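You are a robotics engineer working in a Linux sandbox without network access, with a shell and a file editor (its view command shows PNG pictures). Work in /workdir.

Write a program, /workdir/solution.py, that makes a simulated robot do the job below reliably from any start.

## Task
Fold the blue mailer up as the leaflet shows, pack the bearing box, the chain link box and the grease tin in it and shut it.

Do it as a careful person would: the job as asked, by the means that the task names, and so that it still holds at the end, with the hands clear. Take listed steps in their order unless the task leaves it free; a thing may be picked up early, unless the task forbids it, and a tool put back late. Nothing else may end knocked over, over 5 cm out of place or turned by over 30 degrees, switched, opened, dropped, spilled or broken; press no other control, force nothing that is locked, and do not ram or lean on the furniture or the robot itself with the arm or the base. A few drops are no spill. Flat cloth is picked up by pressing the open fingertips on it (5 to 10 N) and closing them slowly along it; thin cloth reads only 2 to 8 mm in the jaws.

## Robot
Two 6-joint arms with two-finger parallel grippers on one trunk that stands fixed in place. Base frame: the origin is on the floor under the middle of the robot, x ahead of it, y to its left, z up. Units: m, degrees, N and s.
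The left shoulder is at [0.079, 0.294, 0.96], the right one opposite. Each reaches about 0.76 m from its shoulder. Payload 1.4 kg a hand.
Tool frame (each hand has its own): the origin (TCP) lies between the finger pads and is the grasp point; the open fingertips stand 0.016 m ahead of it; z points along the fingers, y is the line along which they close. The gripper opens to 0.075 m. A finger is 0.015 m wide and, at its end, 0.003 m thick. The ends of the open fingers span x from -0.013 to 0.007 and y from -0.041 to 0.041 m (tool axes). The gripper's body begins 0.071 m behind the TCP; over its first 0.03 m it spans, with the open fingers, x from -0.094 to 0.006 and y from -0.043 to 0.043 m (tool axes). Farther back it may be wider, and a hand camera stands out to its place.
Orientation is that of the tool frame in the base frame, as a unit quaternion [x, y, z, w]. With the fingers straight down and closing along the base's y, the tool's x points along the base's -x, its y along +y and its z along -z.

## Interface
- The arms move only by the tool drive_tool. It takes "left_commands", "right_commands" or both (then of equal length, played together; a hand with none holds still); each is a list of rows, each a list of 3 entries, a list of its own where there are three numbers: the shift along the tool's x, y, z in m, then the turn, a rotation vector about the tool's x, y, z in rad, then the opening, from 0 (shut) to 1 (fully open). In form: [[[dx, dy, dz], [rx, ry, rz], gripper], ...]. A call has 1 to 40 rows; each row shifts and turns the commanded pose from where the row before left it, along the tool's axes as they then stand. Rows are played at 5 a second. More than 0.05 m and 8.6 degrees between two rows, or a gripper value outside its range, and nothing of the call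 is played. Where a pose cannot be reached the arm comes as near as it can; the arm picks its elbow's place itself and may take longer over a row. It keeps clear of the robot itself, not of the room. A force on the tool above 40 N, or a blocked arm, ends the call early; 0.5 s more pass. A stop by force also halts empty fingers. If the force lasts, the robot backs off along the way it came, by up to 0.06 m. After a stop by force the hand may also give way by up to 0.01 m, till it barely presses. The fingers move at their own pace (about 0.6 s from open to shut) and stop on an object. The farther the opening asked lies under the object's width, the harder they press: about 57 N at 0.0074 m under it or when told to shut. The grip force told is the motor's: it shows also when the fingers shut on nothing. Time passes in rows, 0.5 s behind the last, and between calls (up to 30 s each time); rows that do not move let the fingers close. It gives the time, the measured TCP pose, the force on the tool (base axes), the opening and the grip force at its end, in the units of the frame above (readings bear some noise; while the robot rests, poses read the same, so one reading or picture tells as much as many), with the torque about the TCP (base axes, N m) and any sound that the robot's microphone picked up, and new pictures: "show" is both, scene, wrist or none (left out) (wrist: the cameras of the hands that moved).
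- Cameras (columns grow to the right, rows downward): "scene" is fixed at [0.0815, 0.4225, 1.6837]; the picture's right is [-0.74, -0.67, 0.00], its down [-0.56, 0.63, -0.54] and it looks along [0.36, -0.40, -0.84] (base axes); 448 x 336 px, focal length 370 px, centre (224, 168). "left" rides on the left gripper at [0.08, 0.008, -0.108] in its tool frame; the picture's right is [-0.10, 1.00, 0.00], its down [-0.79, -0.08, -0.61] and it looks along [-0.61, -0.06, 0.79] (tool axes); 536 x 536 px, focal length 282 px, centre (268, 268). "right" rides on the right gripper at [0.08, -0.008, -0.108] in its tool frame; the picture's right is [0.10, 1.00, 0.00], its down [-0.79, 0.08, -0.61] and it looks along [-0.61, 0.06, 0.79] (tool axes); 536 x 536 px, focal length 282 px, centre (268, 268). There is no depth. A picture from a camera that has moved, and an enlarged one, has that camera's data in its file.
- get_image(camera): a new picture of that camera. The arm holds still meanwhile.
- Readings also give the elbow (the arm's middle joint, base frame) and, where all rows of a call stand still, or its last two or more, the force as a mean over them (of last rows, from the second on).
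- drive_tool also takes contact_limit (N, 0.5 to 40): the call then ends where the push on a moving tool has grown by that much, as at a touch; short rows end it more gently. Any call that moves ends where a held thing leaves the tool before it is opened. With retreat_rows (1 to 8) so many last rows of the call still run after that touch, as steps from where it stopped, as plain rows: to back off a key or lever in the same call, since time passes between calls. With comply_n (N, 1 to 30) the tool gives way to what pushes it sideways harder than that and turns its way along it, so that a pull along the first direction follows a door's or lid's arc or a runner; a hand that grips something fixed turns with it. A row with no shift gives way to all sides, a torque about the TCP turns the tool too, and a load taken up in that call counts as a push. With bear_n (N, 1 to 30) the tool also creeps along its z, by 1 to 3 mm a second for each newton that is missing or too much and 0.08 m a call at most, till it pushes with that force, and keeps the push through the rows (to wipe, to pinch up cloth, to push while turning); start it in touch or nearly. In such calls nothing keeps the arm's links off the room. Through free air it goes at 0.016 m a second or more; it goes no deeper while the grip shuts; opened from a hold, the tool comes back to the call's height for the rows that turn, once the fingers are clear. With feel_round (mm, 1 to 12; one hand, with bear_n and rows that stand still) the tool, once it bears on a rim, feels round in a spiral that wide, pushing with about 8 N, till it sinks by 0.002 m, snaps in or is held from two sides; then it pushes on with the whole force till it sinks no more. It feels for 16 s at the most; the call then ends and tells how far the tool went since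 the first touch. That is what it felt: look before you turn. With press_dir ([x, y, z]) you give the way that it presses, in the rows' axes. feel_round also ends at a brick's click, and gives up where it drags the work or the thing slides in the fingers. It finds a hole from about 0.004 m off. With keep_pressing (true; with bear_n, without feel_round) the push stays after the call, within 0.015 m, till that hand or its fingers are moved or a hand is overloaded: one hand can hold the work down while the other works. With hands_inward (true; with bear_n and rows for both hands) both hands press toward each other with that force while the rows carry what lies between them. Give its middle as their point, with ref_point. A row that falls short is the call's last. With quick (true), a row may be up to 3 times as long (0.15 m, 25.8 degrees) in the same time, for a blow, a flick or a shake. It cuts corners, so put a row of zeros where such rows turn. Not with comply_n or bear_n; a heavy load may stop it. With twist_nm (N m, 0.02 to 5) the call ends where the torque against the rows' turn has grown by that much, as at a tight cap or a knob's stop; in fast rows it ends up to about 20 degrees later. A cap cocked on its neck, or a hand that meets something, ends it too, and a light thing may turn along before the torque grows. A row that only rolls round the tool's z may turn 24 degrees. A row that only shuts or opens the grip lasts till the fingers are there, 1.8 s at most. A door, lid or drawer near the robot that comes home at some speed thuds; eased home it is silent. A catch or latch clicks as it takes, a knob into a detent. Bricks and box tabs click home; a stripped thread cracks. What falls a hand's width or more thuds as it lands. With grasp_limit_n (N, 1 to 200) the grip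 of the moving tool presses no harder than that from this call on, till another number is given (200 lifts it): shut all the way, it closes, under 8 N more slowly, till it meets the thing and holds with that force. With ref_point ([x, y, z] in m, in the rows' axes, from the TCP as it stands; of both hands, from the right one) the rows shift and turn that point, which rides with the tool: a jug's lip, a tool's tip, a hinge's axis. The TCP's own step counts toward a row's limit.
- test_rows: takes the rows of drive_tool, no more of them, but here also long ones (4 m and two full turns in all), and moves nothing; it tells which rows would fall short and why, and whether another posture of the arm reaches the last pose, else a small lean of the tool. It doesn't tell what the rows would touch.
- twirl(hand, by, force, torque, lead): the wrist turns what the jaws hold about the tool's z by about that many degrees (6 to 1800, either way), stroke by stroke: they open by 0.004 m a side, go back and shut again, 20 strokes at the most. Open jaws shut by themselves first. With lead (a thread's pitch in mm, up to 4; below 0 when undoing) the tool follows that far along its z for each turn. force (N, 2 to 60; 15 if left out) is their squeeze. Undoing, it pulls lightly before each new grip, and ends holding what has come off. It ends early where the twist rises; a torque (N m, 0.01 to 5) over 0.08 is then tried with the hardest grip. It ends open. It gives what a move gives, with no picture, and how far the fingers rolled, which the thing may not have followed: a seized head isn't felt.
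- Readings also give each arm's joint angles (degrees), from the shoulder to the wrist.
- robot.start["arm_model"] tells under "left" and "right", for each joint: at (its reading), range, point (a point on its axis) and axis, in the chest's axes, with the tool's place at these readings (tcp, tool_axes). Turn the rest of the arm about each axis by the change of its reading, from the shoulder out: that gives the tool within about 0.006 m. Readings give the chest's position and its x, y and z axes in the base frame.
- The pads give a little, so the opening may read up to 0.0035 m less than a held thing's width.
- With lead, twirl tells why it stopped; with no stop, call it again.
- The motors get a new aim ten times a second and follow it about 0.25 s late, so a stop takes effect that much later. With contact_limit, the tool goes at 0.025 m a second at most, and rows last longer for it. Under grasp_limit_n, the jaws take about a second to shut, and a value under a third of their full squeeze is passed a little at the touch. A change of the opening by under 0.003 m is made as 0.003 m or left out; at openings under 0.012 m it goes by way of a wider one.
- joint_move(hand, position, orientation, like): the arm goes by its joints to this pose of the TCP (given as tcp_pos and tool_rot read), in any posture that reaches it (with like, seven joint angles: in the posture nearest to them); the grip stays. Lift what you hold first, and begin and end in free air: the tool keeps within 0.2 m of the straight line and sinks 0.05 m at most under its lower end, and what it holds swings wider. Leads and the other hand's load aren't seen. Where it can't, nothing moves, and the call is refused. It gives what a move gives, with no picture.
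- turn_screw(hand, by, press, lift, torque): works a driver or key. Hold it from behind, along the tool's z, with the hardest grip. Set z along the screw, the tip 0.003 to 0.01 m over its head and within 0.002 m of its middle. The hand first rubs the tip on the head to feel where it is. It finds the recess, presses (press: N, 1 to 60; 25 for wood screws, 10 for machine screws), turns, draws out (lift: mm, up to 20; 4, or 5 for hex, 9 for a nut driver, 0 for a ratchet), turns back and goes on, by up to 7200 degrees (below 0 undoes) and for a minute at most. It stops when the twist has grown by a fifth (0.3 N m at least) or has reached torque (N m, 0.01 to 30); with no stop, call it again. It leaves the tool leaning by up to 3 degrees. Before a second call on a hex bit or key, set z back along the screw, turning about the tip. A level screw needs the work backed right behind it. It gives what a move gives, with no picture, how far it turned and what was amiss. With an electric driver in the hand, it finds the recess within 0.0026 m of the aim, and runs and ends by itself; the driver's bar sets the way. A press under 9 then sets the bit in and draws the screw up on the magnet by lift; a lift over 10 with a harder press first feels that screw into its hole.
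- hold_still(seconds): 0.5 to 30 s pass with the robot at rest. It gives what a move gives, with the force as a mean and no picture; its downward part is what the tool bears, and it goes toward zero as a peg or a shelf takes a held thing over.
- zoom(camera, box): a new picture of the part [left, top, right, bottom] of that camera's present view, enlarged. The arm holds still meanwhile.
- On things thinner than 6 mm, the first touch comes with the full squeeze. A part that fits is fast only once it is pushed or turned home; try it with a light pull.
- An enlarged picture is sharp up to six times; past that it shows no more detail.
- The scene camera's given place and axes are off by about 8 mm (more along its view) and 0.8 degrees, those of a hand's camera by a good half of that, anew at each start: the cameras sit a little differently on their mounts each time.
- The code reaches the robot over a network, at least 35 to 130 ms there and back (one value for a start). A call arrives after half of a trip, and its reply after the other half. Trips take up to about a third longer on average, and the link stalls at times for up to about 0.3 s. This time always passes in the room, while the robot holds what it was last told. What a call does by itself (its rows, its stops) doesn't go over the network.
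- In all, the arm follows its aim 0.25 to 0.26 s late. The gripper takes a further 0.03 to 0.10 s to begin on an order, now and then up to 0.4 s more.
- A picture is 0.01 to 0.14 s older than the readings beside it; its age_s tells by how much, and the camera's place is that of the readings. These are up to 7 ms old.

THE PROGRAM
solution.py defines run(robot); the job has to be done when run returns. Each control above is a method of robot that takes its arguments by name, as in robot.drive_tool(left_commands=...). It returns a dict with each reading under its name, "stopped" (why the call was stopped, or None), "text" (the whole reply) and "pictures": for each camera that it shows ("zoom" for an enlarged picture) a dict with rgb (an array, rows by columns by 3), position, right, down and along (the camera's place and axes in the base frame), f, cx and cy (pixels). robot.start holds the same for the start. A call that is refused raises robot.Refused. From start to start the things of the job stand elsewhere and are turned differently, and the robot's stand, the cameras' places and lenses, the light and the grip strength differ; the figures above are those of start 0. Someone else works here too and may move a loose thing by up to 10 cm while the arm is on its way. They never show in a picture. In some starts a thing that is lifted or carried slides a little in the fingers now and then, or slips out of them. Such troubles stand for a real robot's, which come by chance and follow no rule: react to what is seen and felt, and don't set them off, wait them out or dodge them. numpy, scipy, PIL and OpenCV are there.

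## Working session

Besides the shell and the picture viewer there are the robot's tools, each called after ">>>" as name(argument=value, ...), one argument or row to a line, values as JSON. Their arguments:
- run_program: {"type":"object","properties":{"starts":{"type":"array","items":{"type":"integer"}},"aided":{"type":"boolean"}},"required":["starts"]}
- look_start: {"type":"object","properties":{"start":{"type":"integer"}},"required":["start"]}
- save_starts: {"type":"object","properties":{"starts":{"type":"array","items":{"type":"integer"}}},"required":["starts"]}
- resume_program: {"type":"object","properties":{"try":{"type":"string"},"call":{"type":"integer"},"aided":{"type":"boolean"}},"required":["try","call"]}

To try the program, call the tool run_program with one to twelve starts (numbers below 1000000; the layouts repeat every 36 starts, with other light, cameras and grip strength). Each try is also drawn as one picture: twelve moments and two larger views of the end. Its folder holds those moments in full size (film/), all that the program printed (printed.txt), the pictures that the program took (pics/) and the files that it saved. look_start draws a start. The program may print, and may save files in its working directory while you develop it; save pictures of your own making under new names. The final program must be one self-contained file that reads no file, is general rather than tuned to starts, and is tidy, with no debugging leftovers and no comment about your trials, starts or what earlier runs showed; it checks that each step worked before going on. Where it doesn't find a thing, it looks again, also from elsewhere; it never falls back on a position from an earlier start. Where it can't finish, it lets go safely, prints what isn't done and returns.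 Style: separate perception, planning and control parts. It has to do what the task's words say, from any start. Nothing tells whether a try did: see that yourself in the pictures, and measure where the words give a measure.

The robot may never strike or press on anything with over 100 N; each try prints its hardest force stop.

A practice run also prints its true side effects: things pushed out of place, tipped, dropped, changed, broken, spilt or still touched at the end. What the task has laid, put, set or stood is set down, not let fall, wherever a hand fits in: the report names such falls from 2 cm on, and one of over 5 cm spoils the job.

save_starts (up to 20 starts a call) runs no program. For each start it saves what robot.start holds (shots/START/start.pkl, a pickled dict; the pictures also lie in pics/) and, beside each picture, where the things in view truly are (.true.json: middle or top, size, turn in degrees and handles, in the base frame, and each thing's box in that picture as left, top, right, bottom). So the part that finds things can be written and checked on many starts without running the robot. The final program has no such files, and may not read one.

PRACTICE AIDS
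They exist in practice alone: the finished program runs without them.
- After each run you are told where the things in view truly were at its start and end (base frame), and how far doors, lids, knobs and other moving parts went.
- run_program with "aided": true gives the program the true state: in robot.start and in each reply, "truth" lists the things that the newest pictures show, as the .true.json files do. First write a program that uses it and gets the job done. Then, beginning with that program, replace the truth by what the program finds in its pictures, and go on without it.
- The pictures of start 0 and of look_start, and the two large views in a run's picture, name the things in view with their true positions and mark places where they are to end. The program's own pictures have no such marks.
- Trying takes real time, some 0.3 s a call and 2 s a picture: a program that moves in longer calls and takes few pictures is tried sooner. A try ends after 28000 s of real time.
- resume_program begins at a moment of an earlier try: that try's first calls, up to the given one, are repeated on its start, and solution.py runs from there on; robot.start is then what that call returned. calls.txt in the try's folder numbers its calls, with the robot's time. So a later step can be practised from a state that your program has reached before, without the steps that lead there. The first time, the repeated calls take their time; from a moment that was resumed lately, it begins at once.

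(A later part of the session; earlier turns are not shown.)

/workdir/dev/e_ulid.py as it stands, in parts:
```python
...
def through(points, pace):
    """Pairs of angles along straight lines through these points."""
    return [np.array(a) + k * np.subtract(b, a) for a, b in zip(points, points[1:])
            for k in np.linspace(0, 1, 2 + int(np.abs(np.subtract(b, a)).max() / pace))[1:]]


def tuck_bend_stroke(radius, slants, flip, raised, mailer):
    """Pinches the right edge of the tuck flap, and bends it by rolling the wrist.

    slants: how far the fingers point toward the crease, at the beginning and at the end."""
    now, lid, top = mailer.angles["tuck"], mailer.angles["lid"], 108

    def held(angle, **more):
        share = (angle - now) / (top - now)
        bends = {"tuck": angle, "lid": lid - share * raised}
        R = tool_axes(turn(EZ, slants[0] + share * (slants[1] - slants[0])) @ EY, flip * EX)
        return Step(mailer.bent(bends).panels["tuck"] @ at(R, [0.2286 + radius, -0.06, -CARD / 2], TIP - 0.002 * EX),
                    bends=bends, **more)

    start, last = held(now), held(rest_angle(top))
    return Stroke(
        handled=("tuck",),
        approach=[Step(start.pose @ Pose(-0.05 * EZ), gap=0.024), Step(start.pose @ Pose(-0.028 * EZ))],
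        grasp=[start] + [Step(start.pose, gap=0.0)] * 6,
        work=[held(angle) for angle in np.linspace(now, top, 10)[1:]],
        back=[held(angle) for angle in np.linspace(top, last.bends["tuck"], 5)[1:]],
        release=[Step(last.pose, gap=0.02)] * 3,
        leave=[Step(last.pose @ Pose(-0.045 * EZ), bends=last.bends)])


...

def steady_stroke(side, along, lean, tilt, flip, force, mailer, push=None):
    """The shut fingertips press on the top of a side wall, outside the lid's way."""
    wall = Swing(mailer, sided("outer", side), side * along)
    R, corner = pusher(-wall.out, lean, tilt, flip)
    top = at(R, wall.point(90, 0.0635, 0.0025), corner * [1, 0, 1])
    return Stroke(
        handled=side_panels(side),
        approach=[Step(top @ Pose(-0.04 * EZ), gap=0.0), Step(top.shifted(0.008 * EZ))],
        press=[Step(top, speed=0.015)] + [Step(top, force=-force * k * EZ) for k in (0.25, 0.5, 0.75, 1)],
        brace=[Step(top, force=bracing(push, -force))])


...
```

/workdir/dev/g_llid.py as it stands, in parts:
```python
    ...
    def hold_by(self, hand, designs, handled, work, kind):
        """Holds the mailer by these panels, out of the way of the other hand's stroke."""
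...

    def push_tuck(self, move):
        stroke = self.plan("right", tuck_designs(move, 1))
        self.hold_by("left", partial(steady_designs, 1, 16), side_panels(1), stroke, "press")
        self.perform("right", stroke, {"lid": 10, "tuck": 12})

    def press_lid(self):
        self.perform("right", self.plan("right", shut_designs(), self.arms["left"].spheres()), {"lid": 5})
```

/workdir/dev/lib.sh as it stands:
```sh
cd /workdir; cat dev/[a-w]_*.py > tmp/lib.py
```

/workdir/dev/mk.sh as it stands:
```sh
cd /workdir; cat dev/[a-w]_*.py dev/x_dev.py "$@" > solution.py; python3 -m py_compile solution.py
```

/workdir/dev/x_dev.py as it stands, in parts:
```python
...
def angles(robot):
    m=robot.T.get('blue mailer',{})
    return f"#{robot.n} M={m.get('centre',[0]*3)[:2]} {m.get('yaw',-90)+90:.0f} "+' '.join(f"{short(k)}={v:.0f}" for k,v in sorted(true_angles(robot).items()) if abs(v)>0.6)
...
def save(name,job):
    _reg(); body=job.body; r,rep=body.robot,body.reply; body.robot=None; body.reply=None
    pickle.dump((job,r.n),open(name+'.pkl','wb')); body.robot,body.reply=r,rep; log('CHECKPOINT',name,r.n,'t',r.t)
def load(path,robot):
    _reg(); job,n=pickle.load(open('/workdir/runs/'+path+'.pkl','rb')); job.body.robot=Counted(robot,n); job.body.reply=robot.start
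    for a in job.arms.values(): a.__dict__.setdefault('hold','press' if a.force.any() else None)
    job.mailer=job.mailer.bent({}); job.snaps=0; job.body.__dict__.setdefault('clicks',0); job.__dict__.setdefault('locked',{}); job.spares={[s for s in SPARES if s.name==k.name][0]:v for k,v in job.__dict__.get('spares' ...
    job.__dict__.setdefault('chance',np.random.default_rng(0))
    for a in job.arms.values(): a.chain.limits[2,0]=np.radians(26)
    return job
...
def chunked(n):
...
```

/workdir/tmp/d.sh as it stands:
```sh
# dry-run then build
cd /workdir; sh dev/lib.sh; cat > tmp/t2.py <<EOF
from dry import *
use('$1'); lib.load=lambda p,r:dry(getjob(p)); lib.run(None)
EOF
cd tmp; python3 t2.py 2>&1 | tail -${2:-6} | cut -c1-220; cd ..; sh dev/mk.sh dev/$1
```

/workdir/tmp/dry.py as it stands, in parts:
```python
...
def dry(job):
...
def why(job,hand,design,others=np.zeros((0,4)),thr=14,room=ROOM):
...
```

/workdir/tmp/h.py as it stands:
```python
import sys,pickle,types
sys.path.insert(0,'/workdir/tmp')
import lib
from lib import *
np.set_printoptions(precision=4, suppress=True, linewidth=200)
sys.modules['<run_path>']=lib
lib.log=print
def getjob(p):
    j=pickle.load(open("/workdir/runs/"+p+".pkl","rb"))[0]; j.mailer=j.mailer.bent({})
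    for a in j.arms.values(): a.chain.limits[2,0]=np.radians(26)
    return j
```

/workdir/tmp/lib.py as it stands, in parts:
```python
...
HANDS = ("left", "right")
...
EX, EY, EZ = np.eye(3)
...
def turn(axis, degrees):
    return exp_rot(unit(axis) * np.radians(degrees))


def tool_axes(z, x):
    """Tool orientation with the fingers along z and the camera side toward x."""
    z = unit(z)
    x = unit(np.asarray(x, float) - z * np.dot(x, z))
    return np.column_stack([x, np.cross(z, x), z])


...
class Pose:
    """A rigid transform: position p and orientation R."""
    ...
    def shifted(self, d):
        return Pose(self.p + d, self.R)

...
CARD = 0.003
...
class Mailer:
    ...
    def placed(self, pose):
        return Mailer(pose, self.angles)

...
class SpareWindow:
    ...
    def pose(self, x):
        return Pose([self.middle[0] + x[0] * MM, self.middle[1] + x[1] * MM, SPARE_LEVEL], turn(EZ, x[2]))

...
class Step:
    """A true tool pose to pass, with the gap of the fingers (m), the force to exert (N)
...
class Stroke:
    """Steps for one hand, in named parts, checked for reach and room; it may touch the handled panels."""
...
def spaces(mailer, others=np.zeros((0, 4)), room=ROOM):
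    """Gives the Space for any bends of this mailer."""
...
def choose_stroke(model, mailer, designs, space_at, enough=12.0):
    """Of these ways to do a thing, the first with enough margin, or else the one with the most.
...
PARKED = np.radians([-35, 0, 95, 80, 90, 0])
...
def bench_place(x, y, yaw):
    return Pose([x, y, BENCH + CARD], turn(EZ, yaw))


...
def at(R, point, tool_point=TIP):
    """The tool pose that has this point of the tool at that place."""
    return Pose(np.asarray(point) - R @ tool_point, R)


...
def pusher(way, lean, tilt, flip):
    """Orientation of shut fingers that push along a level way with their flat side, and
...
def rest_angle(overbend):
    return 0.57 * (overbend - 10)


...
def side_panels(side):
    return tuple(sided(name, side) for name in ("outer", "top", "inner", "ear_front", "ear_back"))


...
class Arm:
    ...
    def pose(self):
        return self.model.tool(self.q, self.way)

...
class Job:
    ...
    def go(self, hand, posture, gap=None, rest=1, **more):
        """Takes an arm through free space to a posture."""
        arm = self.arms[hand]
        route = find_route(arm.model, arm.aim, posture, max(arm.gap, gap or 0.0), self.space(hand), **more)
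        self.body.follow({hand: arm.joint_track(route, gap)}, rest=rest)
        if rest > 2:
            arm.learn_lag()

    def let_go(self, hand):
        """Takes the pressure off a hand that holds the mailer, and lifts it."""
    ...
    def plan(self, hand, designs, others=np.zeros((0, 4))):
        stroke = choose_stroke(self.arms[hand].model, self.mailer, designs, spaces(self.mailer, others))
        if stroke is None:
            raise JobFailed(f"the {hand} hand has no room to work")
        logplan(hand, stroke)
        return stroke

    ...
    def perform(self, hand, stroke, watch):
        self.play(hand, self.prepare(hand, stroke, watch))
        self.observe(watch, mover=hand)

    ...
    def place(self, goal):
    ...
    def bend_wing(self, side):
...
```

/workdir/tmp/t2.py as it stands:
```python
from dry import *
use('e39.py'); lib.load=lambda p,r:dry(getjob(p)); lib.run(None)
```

View /workdir/runs/076_start0/film.png

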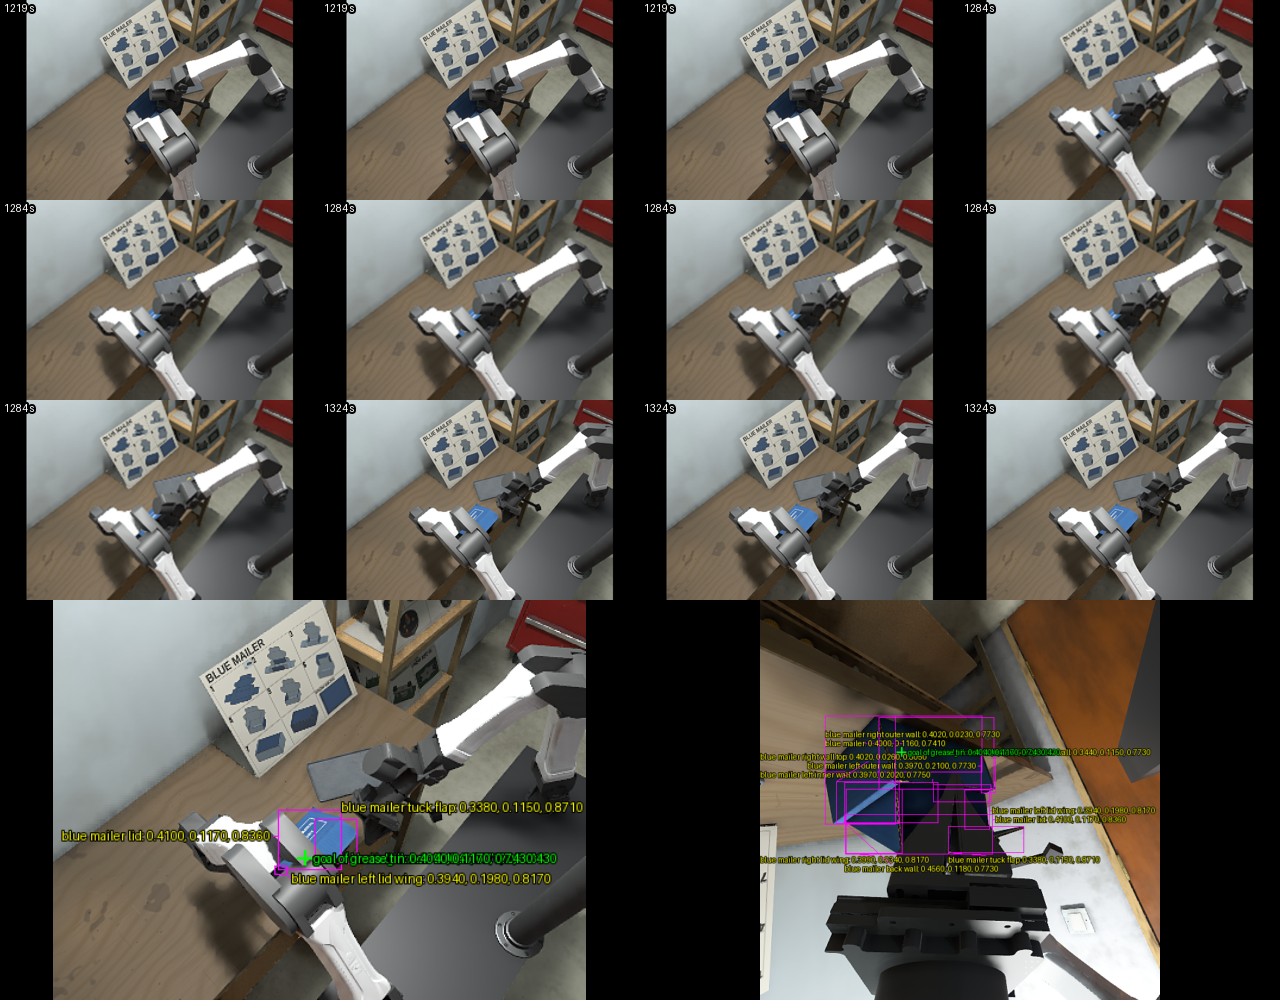

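```bash
cd /workdir; cp dev/e_ulid.py tmp/e_ulid_old.py; python3 - <<'EOF'
s=open('dev/e_ulid.py').read()
a=s.index('def tuck_bend_stroke'); b=s.index('def steady_stroke')
new='''def tuck_bend_stroke(along, slant, flip, top, back, mailer):
    """Pinches the tuck flap from above and turns it over, while the lid leans back by so much."""
    now, lid = mailer.angles["tuck"], mailer.angles["lid"]
    grip = at(tool_axes(turn(EZ, -slant) @ -EX, flip * EY), [0.2286 + 0.024, along, -CARD / 2])

    def held(angle, **more):
        bends = {"tuck": angle, "lid": lid - back * np.clip((angle - 60) / (top - 60), 0, 1)}
        return Step(mailer.bent(bends).panels["tuck"] @ grip, bends=bends, **more)

    start, last = held(now), held(rest_angle(top))
    out = Pose(-(0.016 + 0.033 / np.cos(np.radians(slant))) * EZ)
    return Stroke(
        handled=("tuck",),
        approach=[Step(start.pose @ out @ Pose(-0.01 * EZ), gap=0.03), Step(start.pose @ out)],
        grasp=[start] + [Step(start.pose, gap=0.0)] * 6,
        work=[held(angle) for angle in np.linspace(now, top, 12)[1:]] + [held(top)],
        back=[held(angle) for angle in np.linspace(top, last.bends["tuck"], 6)[1:]],
        release=[Step(last.pose, gap=0.03)] * 3,
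        leave=[Step(last.pose @ out, bends=last.bends)])


def tuck_bend_designs():
    return [partial(tuck_bend_stroke, along, slant, flip, top, back)
            for top, back in ((120, 18), (112, 18), (112, 28)) for slant in (30, 38, 22, 45)
            for along in (0.0, -0.02, 0.02) for flip in (-1, 1)]


def tuck_in_stroke(along, lean, flip, mailer):
    """Astride the corner between lid and tuck flap, the fingers lower the lid, squeeze the flap
    in behind the front wall, and press the lid home."""
    upright, now, opening = 180 - mailer.angles["back"], mailer.angles["tuck"], mailer.opening()

    def step(opening, angle, radius, tilt, behind=0.0, gap=None, force=0.0, **more):
        """One fingertip is on the flap, at this radius, and the other on the lid; given a gap, only the latter."""
        bends = {"lid": upright - opening, "tuck": angle}
        panels = mailer.bent(bends).panels
        R, corner = pusher(mailer.pose.R[:, 0], lean, tilt, flip)
        across, inward = R[:, 1] * np.sign(corner[1]), panels["lid"].R[:, 2]
        if gap is None:
            point = panels["tuck"] @ [0.2286 + radius, along, -CARD - behind]
            depth = (point - panels["lid"] @ [0.2286, along, -CARD]) @ inward
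            gap = np.clip(depth / max(-across @ inward, 0.1), 0.02, 0.068)
            point = point + across * gap / 2
        else:
            point = panels["lid"] @ [0.2286 - radius, along, -CARD - behind] - across * gap / 2
        return Step(at(R, point, corner * [1, 0, 1]), gap=gap, bends=bends, force=force * inward, **more)

    bent = max(now + 12, 74)
    start = step(opening, now, 0.04, 0, 0.012)
    lowering = [step(opening, now, 0.04, 0)] + [step(*angles, 0.04, 0, force=1.5) for angles in through(
        [(opening, now), (max(opening - 8, 40), bent), (40, bent)], 8)]
    squeezing = [step(*state, force=1, speed=0.02) for state in through(
        [(40, bent, 0.04, 0), (38, 98, 0.036, 12), (36, 118, 0.031, 24), (21, 116, 0.027, 30)], 5)]
    return Stroke(
        handled=("lid", "tuck"),
        approach=[Step(start.pose.shifted(0.02 * EZ), gap=start.gap), start],
        lower=lowering, work=squeezing,
        shut=[step(21, 100, 0.018, 22, gap=0.05, force=2, speed=0.02)]
        + [step(angle, 90 + angle / 2, 0.018, 14, gap=0.05, force=4, speed=0.02) for angle in (14, 7, 0)],
        press=[step(0, 90, 0.018, 14, gap=0.05, force=force) for force in (7, 10, 13, 16, 16, 16, 16)],
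        leave=[step(0, 90, 0.018, 14, behind, gap=0.05, force=force) for behind, force in ((0, 8), (0, 0), (0.01, 0), (0.05, 0))])


def tuck_in_designs():
    return [partial(tuck_in_stroke, along, lean, flip)
            for along in (-0.01, -0.03, 0.01) for lean in (20, 28, 12, 35) for flip in (-1, 1)]


'''
s=s[:a]+new+s[b:]
open('dev/e_ulid.py','w').write(s)
s=open('dev/g_llid.py').read()
a=s.index('    def push_tuck'); b=s.index('    def press_lid')
s=s[:a]+'''    def bend_tuck(self):
        stroke = self.plan("right", tuck_bend_designs())
        self.hold_by("left", partial(steady_designs, 1, 16), side_panels(1), stroke, "press")
        self.perform("right", stroke, {"lid": 10, "tuck": 12})

    def tuck_in(self):
        stroke = self.plan("right", tuck_in_designs())
        self.hold_by("left", partial(steady_designs, 1, 16), side_panels(1), stroke, "press")
        self.perform("right", stroke, {"lid": 10, "tuck": 12})

'''+s[b:]
open('dev/g_llid.py','w').write(s)
EOF
sh dev/lib.sh; cat > tmp/t3.py <<'EOF'
from dry import *
job=dry(getjob('074_start0/w2'))
print(job.mailer.angles, job.mailer.pose.p)
for d in tuck_bend_designs():
    if d.args[0]==0 : why(job,'right',d,thr=10)
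job.mailer=job.mailer.bent({'tuck':60})
for d in tuck_in_designs():
    if d.args[0]==-.01 : why(job,'right',d,thr=10)
EOF
cd tmp; python3 t3.py | cut -c1-260
```

```text
{'front': np.float64(90.15133267015045), 'back': np.float64(88.48625717810171), 'lid': np.float64(-0.9056011938856348), 'tuck': np.float64(0.0), 'ear_back_left': 90, 'ear_front_left': 90, 'outer_left': 90, 'inner_left': 90.0, 'wing_left': np.float64(92.6430553
(0.0, 30, -1, 120, 18) approach0:IK[39, 71, 20, 91, 64, -46] approach1:IK[40, 72, 20, 91, 64, -46] grasp0:IK[42, 76, 20, 91, 65, -43] work0:IK[45, 59, 24, 67, 73, -44] work9:j3=8 work10:IK[58, 59, 109, -91, 116, -98] back0:j3=9
(0.0, 30, 1, 120, 18) approach0:IK[32, 49, 39, 74, 62, 124] approach1:IK[33, 49, 41, 72, 62, 124] grasp0:IK[35, 50, 49, 61, 63, 124] work0:IK[38, 40, 69, 43, 70, 124] work1:IK[40, 32, 84, 27, 77, 124] work2:IK[42, 27, 96, 12, 84, 124] work3:IK[45, 24, 106, -4,
(0.0, 38, -1, 120, 18) approach0:IK[36, 63, 20, 91, 57, -47] approach1:IK[37, 64, 20, 90, 57, -46] grasp0:IK[40, 70, 20, 80, 59, -43] work9:j3=6 work10:IK[55, 57, 114, -93, 105, -98]
(0.0, 38, 1, 120, 18) approach0:IK[29, 40, 59, 59, 55, 124] approach1:IK[30, 41, 60, 57, 55, 124] grasp0:IK[34, 45, 63, 47, 56, 124] work0:IK[36, 37, 78, 31, 63, 124] work1:IK[38, 31, 90, 17, 69, 124] work2:IK[40, 27, 101, 3, 76, 124] work3:IK[42, 25, 110, -12
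(0.0, 22, -1, 120, 18) approach0:IK[42, 84, 20, 91, 71, -46] approach1:IK[42, 85, 20, 91, 71, -45] grasp0:IK[44, 82, 20, 91, 71, -44] work0:IK[47, 72, 20, 91, 79, -43] work10:IK[60, 62, 103, -89, 126, -100]
(0.0, 22, 1, 120, 18) approach0:IK[35, 71, 20, 91, 69, 124] approach1:IK[35, 72, 20, 91, 69, 124] grasp0:IK[37, 64, 20, 82, 69, 124] work0:IK[40, 44, 57, 55, 77, 124] work1:IK[42, 35, 75, 38, 84, 124] work2:IK[45, 29, 89, 22, 92, 124] work3:IK[48, 25, 101, 6, 
(0.0, 45, -1, 120, 18) work9:j3=4 work10:IK[52, 56, 117, -93, 95, -97] back0:j3=5
(0.0, 45, 1, 120, 18) approach0:IK[27, 36, 71, 47, 48, 124] approach1:IK[28, 37, 72, 45, 48, 124] grasp0:IK[33, 42, 73, 35, 50, 124] work0:IK[34, 36, 85, 21, 56, 124] work1:IK[36, 31, 95, 8, 62, 124] work2:IK[37, 28, 104, -6, 68, 124] work3:IK[39, 27, 112, -19
(0.0, 30, -1, 112, 18) approach0:IK[39, 71, 20, 91, 64, -46] approach1:IK[40, 72, 20, 91, 64, -46] grasp0:IK[42, 76, 20, 91, 65, -43] work0:IK[45, 62, 20, 70, 72, -44] work10:j3=9
(0.0, 30, 1, 112, 18) approach0:IK[32, 49, 39, 74, 62, 124] approach1:IK[33, 49, 41, 72, 62, 124] grasp0:IK[35, 50, 49, 61, 63, 124] work0:IK[37, 40, 68, 44, 69, 124] work1:IK[40, 33, 82, 29, 76, 124] work2:IK[42, 28, 94, 15, 82, 124] work3:IK[44, 25, 104, 1, 
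(0.0, 38, -1, 112, 18) approach0:IK[36, 63, 20, 91, 57, -47] approach1:IK[37, 64, 20, 90, 57, -46] grasp0:IK[40, 70, 20, 80, 59, -43] work10:j3=6
(0.0, 38, 1, 112, 18) approach0:IK[29, 40, 59, 59, 55, 124] approach1:IK[30, 41, 60, 57, 55, 124] grasp0:IK[34, 45, 63, 47, 56, 124] work0:IK[35, 38, 77, 32, 62, 124] work1:IK[37, 32, 89, 19, 68, 124] work2:IK[39, 28, 99, 5, 74, 124] work3:IK[41, 26, 108, -8, 
(0.0, 22, -1, 112, 18) approach0:IK[42, 84, 20, 91, 71, -46] approach1:IK[42, 85, 20, 91, 71, -45] grasp0:IK[44, 82, 20, 91, 71, -44] work0:IK[47, 73, 20, 91, 79, -43] work1:j2=8
(0.0, 22, 1, 112, 18) approach0:IK[35, 71, 20, 91, 69, 124] approach1:IK[35, 72, 20, 91, 69, 124] grasp0:IK[37, 64, 20, 82, 69, 124] work0:IK[39, 45, 55, 57, 76, 124] work1:IK[42, 36, 73, 40, 83, 124] work2:IK[44, 30, 87, 25, 90, 124] work3:IK[47, 26, 98, 10, 
(0.0, 45, -1, 112, 18) work10:j3=5
(0.0, 45, 1, 112, 18) approach0:IK[27, 36, 71, 47, 48, 124] approach1:IK[28, 37, 72, 45, 48, 124] grasp0:IK[33, 42, 73, 35, 50, 124] work0:IK[34, 36, 84, 22, 56, 124] work1:IK[36, 32, 94, 10, 62, 124] work2:IK[37, 29, 102, -3, 67, 124] work3:IK[39, 27, 110, -1
(0.0, 30, -1, 112, 28) approach0:IK[39, 71, 20, 91, 64, -46] approach1:IK[40, 72, 20, 91, 64, -46] grasp0:IK[42, 76, 20, 91, 65, -43] work0:IK[45, 62, 20, 70, 72, -44]
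(0.0, 30, 1, 112, 28) approach0:IK[32, 49, 39, 74, 62, 124] approach1:IK[33, 49, 41, 72, 62, 124] grasp0:IK[35, 50, 49, 61, 63, 124] work0:IK[37, 40, 68, 44, 69, 124] work1:IK[40, 33, 82, 29, 76, 124] work2:IK[42, 28, 94, 15, 82, 124] work3:IK[44, 25, 104, 1, 
(0.0, 38, -1, 112, 28) approach0:IK[36, 63, 20, 91, 57, -47] approach1:IK[37, 64, 20, 90, 57, -46] grasp0:IK[40, 70, 20, 80, 59, -43]
(0.0, 38, 1, 112, 28) approach0:IK[29, 40, 59, 59, 55, 124] approach1:IK[30, 41, 60, 57, 55, 124] grasp0:IK[34, 45, 63, 47, 56, 124] work0:IK[35, 38, 77, 32, 62, 124] work1:IK[37, 32, 89, 19, 68, 124] work2:IK[39, 28, 99, 5, 74, 124] work3:IK[41, 26, 108, -8, 
(0.0, 22, -1, 112, 28) approach0:IK[42, 84, 20, 91, 71, -46] approach1:IK[42, 85, 20, 91, 71, -45] grasp0:IK[44, 82, 20, 91, 71, -44] work0:IK[47, 73, 20, 91, 79, -43] work1:j2=8
(0.0, 22, 1, 112, 28) approach0:IK[35, 71, 20, 91, 69, 124] approach1:IK[35, 72, 20, 91, 69, 124] grasp0:IK[37, 64, 20, 82, 69, 124] work0:IK[39, 45, 55, 57, 76, 124] work1:IK[42, 36, 73, 40, 83, 124] work2:IK[44, 30, 87, 25, 90, 124] work3:IK[47, 26, 98, 10, 
(0.0, 45, -1, 112, 28) 
(0.0, 45, 1, 112, 28) approach0:IK[27, 36, 71, 47, 48, 124] approach1:IK[28, 37, 72, 45, 48, 124] grasp0:IK[33, 42, 73, 35, 50, 124] work0:IK[34, 36, 84, 22, 56, 124] work1:IK[36, 32, 94, 10, 62, 124] work2:IK[37, 29, 102, -3, 67, 124] work3:IK[39, 27, 110, -1
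(-0.01, 20, -1) approach0:IK[45, 84, 20, 91, 74, -43] lower0:IK[46, 84, 20, 91, 74, -43] lower1:IK[46, 75, 20, 91, 75, -42] lower2:IK[47, 72, 20, 91, 75, -41] lower3:IK[48, 69, 20, 91, 75, -40] lower4:IK[49, 67, 20, 83, 75, -39] lower5:j2=8
(-0.01, 20, 1) approach0:IK[39, 60, 20, 86, 73, 124] approach1:IK[39, 54, 35, 75, 73, 124] lower0:IK[39, 51, 42, 71, 73, 124] lower1:IK[40, 48, 50, 66, 73, 124] lower2:IK[40, 45, 57, 62, 73, 124] lower3:IK[41, 42, 64, 58, 73, 124] lower4:IK[42, 39, 70, 54, 74,
(-0.01, 28, -1) approach0:IK[43, 79, 20, 91, 68, -43] approach1:IK[43, 78, 20, 91, 68, -43] lower0:IK[44, 77, 20, 91, 68, -43] lower1:IK[44, 74, 20, 91, 69, -42] lower2:IK[45, 63, 20, 76, 69, -41]
(-0.01, 28, 1) approach0:IK[37, 46, 49, 65, 66, 124] approach1:IK[37, 45, 55, 59, 66, 124] lower0:IK[37, 44, 59, 56, 66, 124] lower1:IK[38, 42, 65, 53, 66, 124] lower2:IK[38, 40, 70, 49, 67, 124] lower3:IK[39, 37, 76, 45, 67, 124] lower4:IK[40, 35, 81, 42, 67,
(-0.01, 12, -1) approach0:IK[47, 89, 20, 91, 80, -42] lower0:IK[48, 89, 20, 91, 80, -42] lower1:IK[48, 81, 20, 91, 80, -41] lower2:IK[49, 80, 20, 91, 80, -41] lower3:IK[50, 77, 20, 91, 81, -40] lower4:IK[51, 74, 20, 91, 81, -38] lower5:IK[52, 72, 20, 91, 81, -
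(-0.01, 12, 1) approach0:IK[40, 75, 20, 91, 78, 124] approach1:IK[41, 75, 20, 91, 79, 124] lower0:IK[41, 70, 20, 91, 79, 124] lower1:IK[42, 61, 21, 86, 79, 124] lower2:IK[42, 54, 37, 78, 79, 124] lower3:IK[43, 49, 48, 71, 80, 124] lower4:IK[45, 45, 57, 66, 80,
(-0.01, 35, -1) approach0:IK[42, 66, 20, 90, 63, -43] approach1:IK[42, 65, 20, 78, 63, -43] lower0:IK[42, 58, 25, 68, 63, -43]
(-0.01, 35, 1) approach0:IK[35, 41, 62, 52, 60, 124] approach1:IK[35, 41, 66, 48, 60, 124] lower0:IK[35, 40, 70, 45, 60, 124] lower1:IK[36, 38, 75, 42, 61, 124] lower2:IK[37, 37, 79, 39, 61, 124] lower3:IK[38, 34, 84, 35, 61, 124] lower4:IK[39, 33, 89, 31, 62,
```

```bash
cd /workdir/tmp; cat > t3.py <<'EOF'
from dry import *
job=dry(getjob('074_start0/w2'))
M0=job.mailer.bent({'wing_left':90,'wing_right':90})
mod=job.arms['right'].model
def best(M,designs):
    s=choose_stroke(mod,M,designs,spaces(M),enough=99)
    return None if s is None else (round(s.merit),s.design.args)
for x in (.365,.38,.398):
  for y in (.11,.14):
    for yaw in (0,12,24):
        M=M0.placed(bench_place(x,y,yaw))
        print(x,y,yaw,best(M,[partial(tuck_bend_stroke,0,s,f,118,24) for s in (20,28,36,45) for f in (-1,1)]),
          best(M.bent({'tuck':60,'lid':-5}),[partial(tuck_in_stroke,-.02,s,f) for s in (12,20,28,35) for f in (-1,1)]))
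EOF
time python3 t3.py | cut -c1-260
```

```text
0.365 0.11 0 None (4, (-0.02, 35, -1))
0.365 0.11 12 None None
0.365 0.11 24 None None
0.365 0.14 0 (6, (0, 45, -1, 118, 24)) None
0.365 0.14 12 None None
0.365 0.14 24 None None
0.38 0.11 0 (3, (0, 45, -1, 118, 24)) None
0.38 0.11 12 None None
0.38 0.11 24 None None
0.38 0.14 0 (8, (0, 45, -1, 118, 24)) None
0.38 0.14 12 None None
0.38 0.14 24 None None
0.398 0.11 0 (5, (0, 45, -1, 118, 24)) None
0.398 0.11 12 None None
0.398 0.11 24 None None
0.398 0.14 0 None None
0.398 0.14 12 None None
0.398 0.14 24 None None
real	0m5.856s
user	0m6.008s
sys	0m0.040s
```

```bash
cd /workdir/tmp; cat > t3.py <<'EOF'
from dry import *
job=dry(getjob('074_start0/w2'))
M0=job.mailer.bent({'wing_left':90,'wing_right':90})
mod=job.arms['right'].model
def best(M,designs):
    s=choose_stroke(mod,M,designs,spaces(M),enough=99)
    return None if s is None else (round(s.merit),s.design.args)
for x in (.365,.38,.398):
  for y in (.11,.14,.18):
    for yaw in (-12,-24,-36):
        M=M0.placed(bench_place(x,y,yaw))
        print(x,y,yaw,best(M,[partial(tuck_bend_stroke,0,s,f,118,24) for s in (20,28,36,45,52) for f in (-1,1)]),
          best(M.bent({'tuck':60,'lid':-5}),[partial(tuck_in_stroke,-.02,s,f) for s in (12,20,28,35,42) for f in (-1,1)]),
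          best(M.bent({'tuck':60,'lid':28}),[partial(tuck_in_stroke,-.02,s,f) for s in (12,20,28,35,42) for f in (-1,1)]))
EOF
time python3 t3.py | cut -c1-260
```

```text
0.365 0.11 -12 (6, (0, 36, -1, 118, 24)) (30, (-0.02, 42, -1)) (36, (-0.02, 35, -1))
0.365 0.11 -24 (12, (0, 28, -1, 118, 24)) (14, (-0.02, 28, -1)) (17, (-0.02, 20, -1))
0.365 0.11 -36 (16, (0, 28, -1, 118, 24)) None (10, (-0.02, 20, -1))
0.365 0.14 -12 (11, (0, 36, -1, 118, 24)) (25, (-0.02, 42, -1)) (34, (-0.02, 42, -1))
0.365 0.14 -24 (14, (0, 36, -1, 118, 24)) (11, (-0.02, 35, -1)) (15, (-0.02, 28, -1))
0.365 0.14 -36 (18, (0, 36, -1, 118, 24)) None None
0.365 0.18 -12 (14, (0, 45, -1, 118, 24)) (14, (-0.02, 42, -1)) (33, (-0.02, 42, -1))
0.365 0.18 -24 (17, (0, 45, -1, 118, 24)) (11, (-0.02, 42, -1)) (12, (-0.02, 35, -1))
0.365 0.18 -36 (20, (0, 36, -1, 118, 24)) None None
0.38 0.11 -12 (8, (0, 36, -1, 118, 24)) (27, (-0.02, 42, -1)) (35, (-0.02, 35, -1))
0.38 0.11 -24 (11, (0, 36, -1, 118, 24)) (24, (-0.02, 35, -1)) (28, (-0.02, 28, -1))
0.38 0.11 -36 (17, (0, 28, -1, 118, 24)) (12, (-0.02, 28, -1)) (12, (-0.02, 20, -1))
0.38 0.14 -12 (9, (0, 45, -1, 118, 24)) (21, (-0.02, 42, -1)) (34, (-0.02, 42, -1))
0.38 0.14 -24 (15, (0, 36, -1, 118, 24)) (24, (-0.02, 42, -1)) (25, (-0.02, 35, -1))
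0.38 0.14 -36 (19, (0, 36, -1, 118, 24)) (9, (-0.02, 28, -1)) (13, (-0.02, 28, -1))
0.38 0.18 -12 (14, (0, 45, -1, 118, 24)) (7, (-0.02, 42, -1)) (30, (-0.02, 42, -1))
0.38 0.18 -24 (18, (0, 45, -1, 118, 24)) (21, (-0.02, 42, -1)) (25, (-0.02, 42, -1))
0.38 0.18 -36 (19, (0, 45, -1, 118, 24)) (5, (-0.02, 35, -1)) (5, (-0.02, 35, -1))
0.398 0.11 -12 (6, (0, 45, -1, 118, 24)) (22, (-0.02, 42, -1)) (34, (-0.02, 42, -1))
0.398 0.11 -24 (12, (0, 36, -1, 118, 24)) (31, (-0.02, 42, -1)) (34, (-0.02, 35, -1))
0.398 0.11 -36 (16, (0, 36, -1, 118, 24)) (20, (-0.02, 35, -1)) (24, (-0.02, 28, -1))
0.398 0.14 -12 (11, (0, 45, -1, 118, 24)) (15, (-0.02, 42, -1)) (34, (-0.02, 42, -1))
0.398 0.14 -24 (13, (0, 36, -1, 118, 24)) (25, (-0.02, 42, -1)) (34, (-0.02, 42, -1))
0.398 0.14 -36 (21, (0, 36, -1, 118, 24)) (20, (-0.02, 35, -1)) (21, (-0.02, 35, -1))
0.398 0.18 -12 (7, (0, 52, -1, 118, 24)) None (27, (-0.02, 42, -1))
0.398 0.18 -24 (19, (0, 45, -1, 118, 24)) (15, (-0.02, 42, -1)) (29, (-0.02, 42, -1))
0.398 0.18 -36 (19, (0, 45, -1, 118, 24)) (21, (-0.02, 42, -1)) (21, (-0.02, 42, -1))
real	0m27.163s
user	0m27.168s
sys	0m0.052s
```

```bash
cd /workdir; cat dev/e_tpack.py dev/g_kpack.py; sed -n 1,40p dev/d_spares.py
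```

```text
PACK_PLACES = [bench_place(*place) for place in ((0.37, 0.12, 0), (0.37, 0.15, 0), (0.345, 0.15, 0), (0.39, 0.13, 15),
                                                 (0.33, 0.17, -10), (0.35, 0.17, 20), (0.35, 0.185, 0))]
LOOKOUTS = [(0.41, -0.22), (0.36, -0.1), (0.4, -0.34), (0.5, -0.2), (0.3, -0.25), (0.3, 0.05)]


def overhead_posture(model, hand, target, space):
    """A posture from which the hand's camera looks steeply down at the target, or None."""
    for slant, lean, swing, height in product((20, 30), (0, 15), (0, -30, 30, -60, 60), (0.29, 0.25)):
        R = leaning(hand, target, lean, swing)
        sight = turn(EZ, heading(target - SHOULDERS[hand]) + swing) @ turn(EY, -slant) @ -EZ
        q = find_posture(model, at(R, target - height * sight, model.mount.p))
        if q is not None and joint_margin(model, q) > 5:
            if space.clearance(arm_spheres(model, q, FULL_GAP)) > 0.025:
                return q
    return None


def pack_stroke(spare, pose, quarter, lean, cant, yaw, mailer):
    """Takes a spare by two of its sides, and sets it down in its slot in the mailer.

    quarter: how the hand is turned on the spare; yaw: how it is turned in the mailer."""
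    grip = at(turn(EZ, quarter) @ turn(EX, -cant) @ turn(EY, -lean) @ DOWN, [0, 0, 0.0135], np.array([-0.002, 0, 0.008]))
    width = spare.width(quarter)
    taken, laid = pose @ grip, mailer.pose @ Pose(spare.slot, turn(EZ, yaw - quarter)) @ grip
    wide, loose = min(width + 0.022, FULL_GAP), width + 0.007
    stroke = Stroke(
        approach=[Step(taken.shifted(0.07 * EZ), gap=wide), Step(taken.shifted(0.028 * EZ))],
        grasp=[Step(taken, speed=0.025)] + [Step(taken, gap=width - 0.01)] * 14,
        lift=[Step(taken.shifted(0.01 * EZ), speed=0.02), Step(taken.shifted(0.1 * EZ))],
        carry=[Step(laid.shifted(0.1 * EZ))],
        lower=[Step(laid.shifted(0.07 * EZ)), Step(laid.shifted(0.035 * EZ)), Step(laid.shifted(0.01 * EZ))],
        lay=[Step(laid, speed=0.012), Step(laid, force=-1.5 * EZ)],
        leave=[Step(laid, gap=loose)] * 6 + [Step(laid.shifted(0.03 * EZ)), Step(laid.shifted(0.09 * EZ))])
    stroke.grips, stroke.width, stroke.load = dict.fromkeys(stroke.parts, 10), width, grip.inverse() @ spare.cloud[::5]
    return stroke


def pack_designs(spare, pose):
    """The middle spare is set down first, so only there have the fingers room on both its sides."""
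    quarters = (0, 180, 90, 270) if spare.faces else range(0, 360, 30)
    ways = [(quarter, 4, 83) for quarter in quarters] if spare.slot[1] else [(0, 0, 0), (180, 0, 0)]
    leans = {-1: (17, 22, 12), 0: (31, 27, 23), 1: (24, 20, 28)}[np.sign(spare.slot[1])]
    return [partial(pack_stroke, spare, pose, quarter, lean, cant, yaw) for lean in leans for quarter, cant, yaw in ways]

    # ---- packing ----

    def look_down(self, hand, x, y):
        """Looks at a place on the bench from above, and notes the spares that show."""
        arm = self.arms[hand]
        posture = overhead_posture(arm.model, hand, np.array([x, y, SPARE_LEVEL]), self.space(hand))
        if posture is None:
            return {}
        self.go(hand, posture, FULL_GAP, rest=4)
        view = self.body.look(hand)
        fits = {spare: find_spare(view, spare) for spare in SPARES}
        logspares(self, view, fits)
        seen = {spare: fit[0] for spare, fit in fits.items() if fit}
        self.spares |= seen
        return seen

    def search(self, spare):
        last = [self.spares[spare].p[:2]] if spare in self.spares else []
        for place in last + LOOKOUTS + [self.mailer.pose.p[:2]]:
            if spare in self.look_down("right", *place):
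                return
        raise JobFailed(f"the {spare.name} is nowhere to be seen")

    def is_packed(self, spare):
        corners = self.mailer.pose.inverse() @ self.spares[spare] @ spare.corners
        return bool(np.all(np.abs(corners[:, :2]) < [0.046, 0.077]))

    def holds(self, stroke):
        return abs(self.body.gap("right") - stroke.width + 0.001) < 0.005

    def plan_packing(self, spare):
        """A stroke that packs the spare; if the mailer must stand elsewhere for it, that is done instead."""
        room = Room(self.spares, spare)
        for place, brushing in product([self.mailer.pose, *PACK_PLACES], ((), ("tuck",))):
            mailer = self.mailer.placed(place)
            space = Space(mailer.cloud(brushing), self.arms["left"].spheres(), room)
            stroke = choose_stroke(self.arms["right"].model, mailer, pack_designs(spare, self.spares[spare]), lambda *_: space, 7)
            if stroke is not None and stroke.merit > 2.5:
                log('plan', spare.name, stroke.design.args[2:], 'm%.0f' % stroke.merit, brushing, place.p)
                if place is self.mailer.pose:
                    return stroke
                self.place(place)
                self.let_go("right")
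                return None
        raise JobFailed(f"there is no room to take the {spare.name}")

    def pick(self, spare, stroke):
        """Takes the spare up and returns the stroke as it was done; None if the spare has moved."""
        self.go("right", stroke.postures[0], stroke.steps()[0].gap, rest=3)
        self.body.move("right", stroke.parts["approach"], rest=4)
        self.arms["right"].learn_lag()
        view = self.body.look("right")
        fit = find_spare(view, spare)
        logspares(self, view, {spare: fit})
        shift = fit and np.linalg.norm(fit[0].p - self.spares[spare].p)
        if fit is None or shift > 0.012:
            self.body.move("right", stroke.parts["lift"][1:])
            return None
        self.spares[spare] = Pose(fit[0].p, self.spares[spare].R)
        design = partial(pack_stroke, spare, self.spares[spare], *stroke.design.args[2:])
        stroke = design(self.mailer)
        stroke.design = design
        self.play("right", stroke, "grasp", "lift")
        return stroke

    def pack(self, spare):
        arm = self.arms["right"]
        for _ in range(6):
            self.search(spare)
            if self.is_packed(spare):
                return
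            stroke = self.plan_packing(spare)
            stroke = stroke and self.pick(spare, stroke)
            if stroke is None or not self.holds(stroke):
                continue
            self.go("right", find_posture(arm.model, stroke.parts["carry"][0].pose), rest=4, load=stroke.load)
            self.observe({"lid": 3, "tuck": 3}, insist=False)
            if not self.holds(stroke):
                continue
            stroke = stroke.design(self.mailer)
            self.play("right", stroke, "lower")
            arm.learn_lag()
            self.play("right", stroke, "lay", "leave")
            self.spares[spare] = self.mailer.pose @ Pose(spare.slot)
            return
        raise JobFailed(f"the {spare.name} could not be packed")
def colour_mask(view, colour):
    """Where the picture shows red, green or yellow; the bench's own brown sets the balance."""
    r, g, b = np.moveaxis(np.log(view.smooth + 8), -1, 0)
    green, warm = g - (r + b) / 2, r - b
    bench = (warm > 0.15) & (r > g) & (g > b)
    green -= np.median(green[bench]) - 0.04 if bench.sum() > 3000 else 0.0
    mask = {"red": (green < -0.11) & (warm > 0.25), "green": (green > 0.12) & (g > r + 0.12) & (g > b),
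            "yellow": (green > 0.15) & (r > g - 0.1) & (warm > 0.3)}[colour]
    _, labels, stats, _ = cv2.connectedComponentsWithStats(mask.astype("u1"))
    return (mask & (stats[labels, cv2.CC_STAT_AREA] > 30)).astype("u1")


class SpareWindow:
    """The part of a picture round one blob of a spare's colour."""

    def __init__(self, view, spare, mask, centre):
        self.view, self.spare = view, spare
        self.middle = view.on_plane(centre, SPARE_LEVEL + spare.size[2] / 2)
        pixel = np.linalg.norm(self.middle - view.pose.p) / view.f
        reach = int(0.085 / pixel)
        self.corner, self.size = centre.astype(int) - reach, 2 * reach
        pixels = self.corner + 0.5 + np.mgrid[:self.size, :self.size].T
        places = view.on_plane(pixels, self.middle[2])
        self.open = view.shows(pixels, 0) & ~view.hidden(places.reshape(-1, 3)).reshape(self.size, -1)
        self.colour = sample(mask, pixels) * (np.linalg.norm(places - self.middle, axis=2) < 0.075).astype("u1")
        if spare.faces:
            closed = cv2.morphologyEx(self.colour, cv2.MORPH_CLOSE, np.ones((3, 3), "u1"))
            for rim in cv2.findContours(closed, cv2.RETR_CCOMP, cv2.CHAIN_APPROX_SIMPLE)[0]:
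                if cv2.contourArea(rim) * pixel ** 2 < 2.5e-4:
                    cv2.drawContours(self.colour, [rim], 0, 1, -1)
        elif self.colour.any():
            cv2.fillConvexPoly(self.colour, cv2.convexHull(cv2.findNonZero(self.colour)), 1)

    def pose(self, x):
        return Pose([self.middle[0] + x[0] * MM, self.middle[1] + x[1] * MM, SPARE_LEVEL], turn(EZ, x[2]))

    def misfit(self, x, label):
        """The share by which the colour that the spare would show here misses the colour seen."""
        canvas = np.zeros((2 * self.size,) * 2, "u1")
        for points, value in ((self.spare.corners, 255), (self.spare.label, 0))[:1 + label]:
```

```bash
cd /workdir; python3 - <<'EOF'
s=open('dev/e_ulid.py').read()
s=s.replace('''for top, back in ((120, 18), (112, 18), (112, 28)) for slant in (30, 38, 22, 45)
            for along in (0.0, -0.02, 0.02) for flip in (-1, 1)]''','''for top, back in ((120, 22), (112, 28)) for slant in (36, 44, 28)
            for along in (0.0, -0.02, 0.02) for flip in (-1, 1)]''')
s=s.replace("for lean in (20, 28, 12, 35) for","for lean in (32, 40, 24) for")
open('dev/e_ulid.py','w').write(s)
EOF
sh dev/lib.sh; cd tmp; cat > t3.py <<'EOF'
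from dry import *
import sys
for x,y,yaw in eval(sys.argv[1]):
    job=dry(getjob('074_start0/w2'))
    out=[]
    lib.logplan=lambda h,s:out.append('%s:%s%.0f'%(h[0],s.design.func.__name__[:6],s.merit))
    lib.Job.go=lambda s,h,q,*a,**k:(setattr(s.arms[h],'aim',q),setattr(s.arms[h],'command',q))
    for h in HANDS: job.arms[h].hold=None; job.arms[h].force=np.zeros(3); job.go(h,PARKED)
    job.mailer=job.mailer.bent({'wing_left':0,'wing_right':0}).placed(bench_place(x,y,yaw))
    for f in (lambda:job.bend_wing(1),lambda:job.bend_wing(-1),job.bend_tuck,job.tuck_in):
        try: f()
        except JobFailed as e: out.append('FAIL '+str(e)[4:40]); job.mailer=job.mailer.bent({'wing_left':90})
        if f==job.bend_tuck: job.mailer=job.mailer.bent({'tuck':62,'lid':-5})
        if len(out)>=3 and f!=job.tuck_in: job.mailer=job.mailer.bent({'wing_left':90,'wing_right':90})
    print(x,y,yaw,*out,flush=True)
EOF
(python3 t3.py "[(.385,.14,-24),(.385,.17,-24),(.385,.14,-14),(.37,.16,-20)]" & python3 t3.py "[(.398,.12,-20),(.385,.11,-20),(.398,.15,-30),(.385,.18,-14)]"; wait) 2>&1 | cut -c1-250
```

```text
0.385 0.14 -24 FAIL left hand has no room to work r:push_s13 l:clasp_18 r:tuck_b18 l:steady15 r:tuck_i23
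0.398 0.12 -20 FAIL left hand has no room to work r:push_s13 l:clasp_23 r:tuck_b15 l:steady15 r:tuck_i21
0.385 0.17 -24 FAIL left hand has no room to work r:push_s13 l:clasp_12 r:tuck_b15 l:steady15 r:tuck_i14
0.385 0.11 -20 FAIL left hand has no room to work r:push_s13 l:clasp_23 r:tuck_b22 l:steady15 r:tuck_i26
0.385 0.14 -14 FAIL left hand has no room to work r:push_s13 l:clasp_23 r:tuck_b15 l:steady15 r:tuck_i14
0.398 0.15 -30 FAIL left hand has no room to work r:push_s13 l:clasp_13 r:tuck_b13 l:steady18 r:tuck_i20
0.37 0.16 -20 l:push_s5 r:clasp_19 r:push_s13 l:clasp_20 r:tuck_b13 l:steady15 r:tuck_i19
0.385 0.18 -14 FAIL left hand has no room to work r:push_s13 l:clasp_23 r:tuck_b12 l:steady15 r:tuck_i8
```

```bash
cd /workdir; sed -i 's/^LID_PLACE = .*/LID_PLACE, TUCK_PLACE = bench_place(0.398, 0.11, 0), bench_place(0.385, 0.12, -21)/' dev/e_ulid.py; cat > dev/e40.py <<'EOF'
@guarded
def run(robot):
    job=load('074_start0/w2',robot); job.spares={}; chunked(3)
    job.place(TUCK_PLACE); job.let_go('right')
    job.bend_tuck()
    save('b1',job)
    job.tuck_in()
    save('b2',job)
EOF
sh tmp/d.sh e40.py 12
```

```text
plan right clasp_stroke outer_right 0.022 42 -1 2 m2
plan right tuck_bend_stroke 0.0 36 -1 112 28 m21
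plan left steady_stroke 1 0.0 0 26 -1 16 m15
plan right tuck_in_stroke -0.01 40 -1 m26
```

>>> resume_program(
  try="074_start0",
  call=485,
  aided=true,
)

```text
start 0: the program ran to its end; ended at 1353 s after 53 calls; force stops 0; side effects: spares mailer left roll is still touched; picture: runs/077_start0/film.png
truly, at the start (base frame, m): blue mailer middle [0.488, 0.246, 0.741], turned -85.0 degrees; bearing box middle [0.511, -0.099, 0.752], turned -27.0 degrees; blue mailer inside top [0.492, 0.246, 0.743], turned -85.0 degrees; chain link box middle [0.473, -0.162, 0.752], turned -34.0 degrees; grease tin middle [0.436, -0.224, 0.753], turned -31.0 degrees; blue mailer front wall middle [0.401, 0.238, 0.741], turned to 0.0 degrees (shut 90.0, open 0.0); blue mailer right front ear middle [0.412, 0.124, 0.741], turned to -0.0 degrees (shut 90.0, open 0.0); blue mailer left front ear middle [0.392, 0.353, 0.741], turned to -0.0 degrees (shut 90.0, open 0.0); blue mailer right outer wall middle [0.499, 0.121, 0.741], turned to -0.0 degrees (shut 90.0, open 0.0); blue mailer right wall top middle [0.502, 0.087, 0.741], turned to 0.0 degrees (shut 90.0, open 0.0); blue mailer left outer wall middle [0.477, 0.37, 0.741], turned to -0.0 degrees (shut 90.0, open 0.0); blue mailer right inner wall middle [0.505, 0.053, 0.741], turned to 0.0 degrees (shut 90.0, open 0.0); blue mailer back wall middle [0.576, 0.254, 0.741], turned to -0.0 degrees (shut 90.0, open 0.0); blue mailer left wall top middle [0.474, 0.405, 0.741], turned to 0.0 degrees (shut 90.0, open 0.0); blue mailer right back ear middle [0.584, 0.139, 0.741], turned to 0.0 degrees (shut 90.0, open 0.0); blue mailer left inner wall middle [0.471, 0.439, 0.741], turned to 0.0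 degrees (shut 90.0, open 0.0)
truly, at the end (base frame, m): blue mailer middle [0.436, 0.108, 0.741], turned -83.0 degrees; bearing box middle [0.429, 0.152, 0.751], turned 93.0 degrees; chain link box middle [0.434, 0.108, 0.751], turned 8.0 degrees; grease tin middle [0.436, -0.224, 0.753], turned -31.0 degrees; blue mailer left lid wing middle [0.425, 0.189, 0.82], turned to 90.6 degrees (shut 90.0, open 0.0); blue mailer left wall top middle [0.425, 0.198, 0.805], turned to 81.1 degrees (shut 90.0, open 0.0); blue mailer left inner wall middle [0.425, 0.194, 0.775], turned to 98.1 degrees (shut 90.0, open 0.0); blue mailer left outer wall middle [0.424, 0.201, 0.773], turned to 89.7 degrees (shut 90.0, open 0.0); blue mailer right lid wing middle [0.445, 0.026, 0.82], turned to 88.8 degrees (shut 90.0, open 0.0); blue mailer lid middle [0.45, 0.11, 0.838], turned to 52.8 degrees (shut 90.0, open 0.0); blue mailer tuck flap middle [0.38, 0.101, 0.863], turned to 54.8 degrees (shut 90.0, open 0.0); blue mailer right wall top middle [0.447, 0.019, 0.805], turned to 81.4 degrees (shut 90.0, open 0.0); blue mailer back wall middle [0.492, 0.115, 0.773], turned to 89.4 degrees (shut 90.0, open 0.0); blue mailer front wall middle [0.38, 0.101, 0.773], turned to 90.6 degrees (shut 90.0, open 0.0); blue mailer right inner wall middle [0.447, 0.022, 0.775], turned to 97.9 degrees (shut 90.0, open 0.0); blue mailer right outer wall middle [0.447, 0.015, 0.773], turned to 89.6 degrees (shut 90.0, open 0.0)
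truly, parts that move: blue mailer front wall turns from 90 (shut) to 0 (open) degrees: 0 at the start, 0 to 90.9 on the way, 90.6 at the end; blue mailer right front ear turns from 90 (shut) to 0 (open) degrees: -0 at the start, -0 to 89.6 on the way, 89.5 at the end; blue mailer left front ear turns from 90 (shut) to 0 (open) degrees: -0 at the start, -0 to 90 on the way, 90 at the end; blue mailer right outer wall turns from 90 (shut) to 0 (open) degrees: -0 at the start, -0 to 89.9 on the way, 89.6 at the end; blue mailer right wall top turns from 90 (shut) to 0 (open) degrees: 0 at the start, 0 to 81.6 on the way, 81.4 at the end; blue mailer left outer wall turns from 90 (shut) to 0 (open) degrees: -0 at the start, -0 to 90.4 on the way, 89.7 at the end; blue mailer right inner wall turns from 90 (shut) to 0 (open) degrees: 0 at the start, 0 to 98.8 on the way, 97.9 at the end; blue mailer back wall turns from 90 (shut) to 0 (open) degrees: -0 at the start, -0 to 91.2 on the way, 89.4 at the end
```

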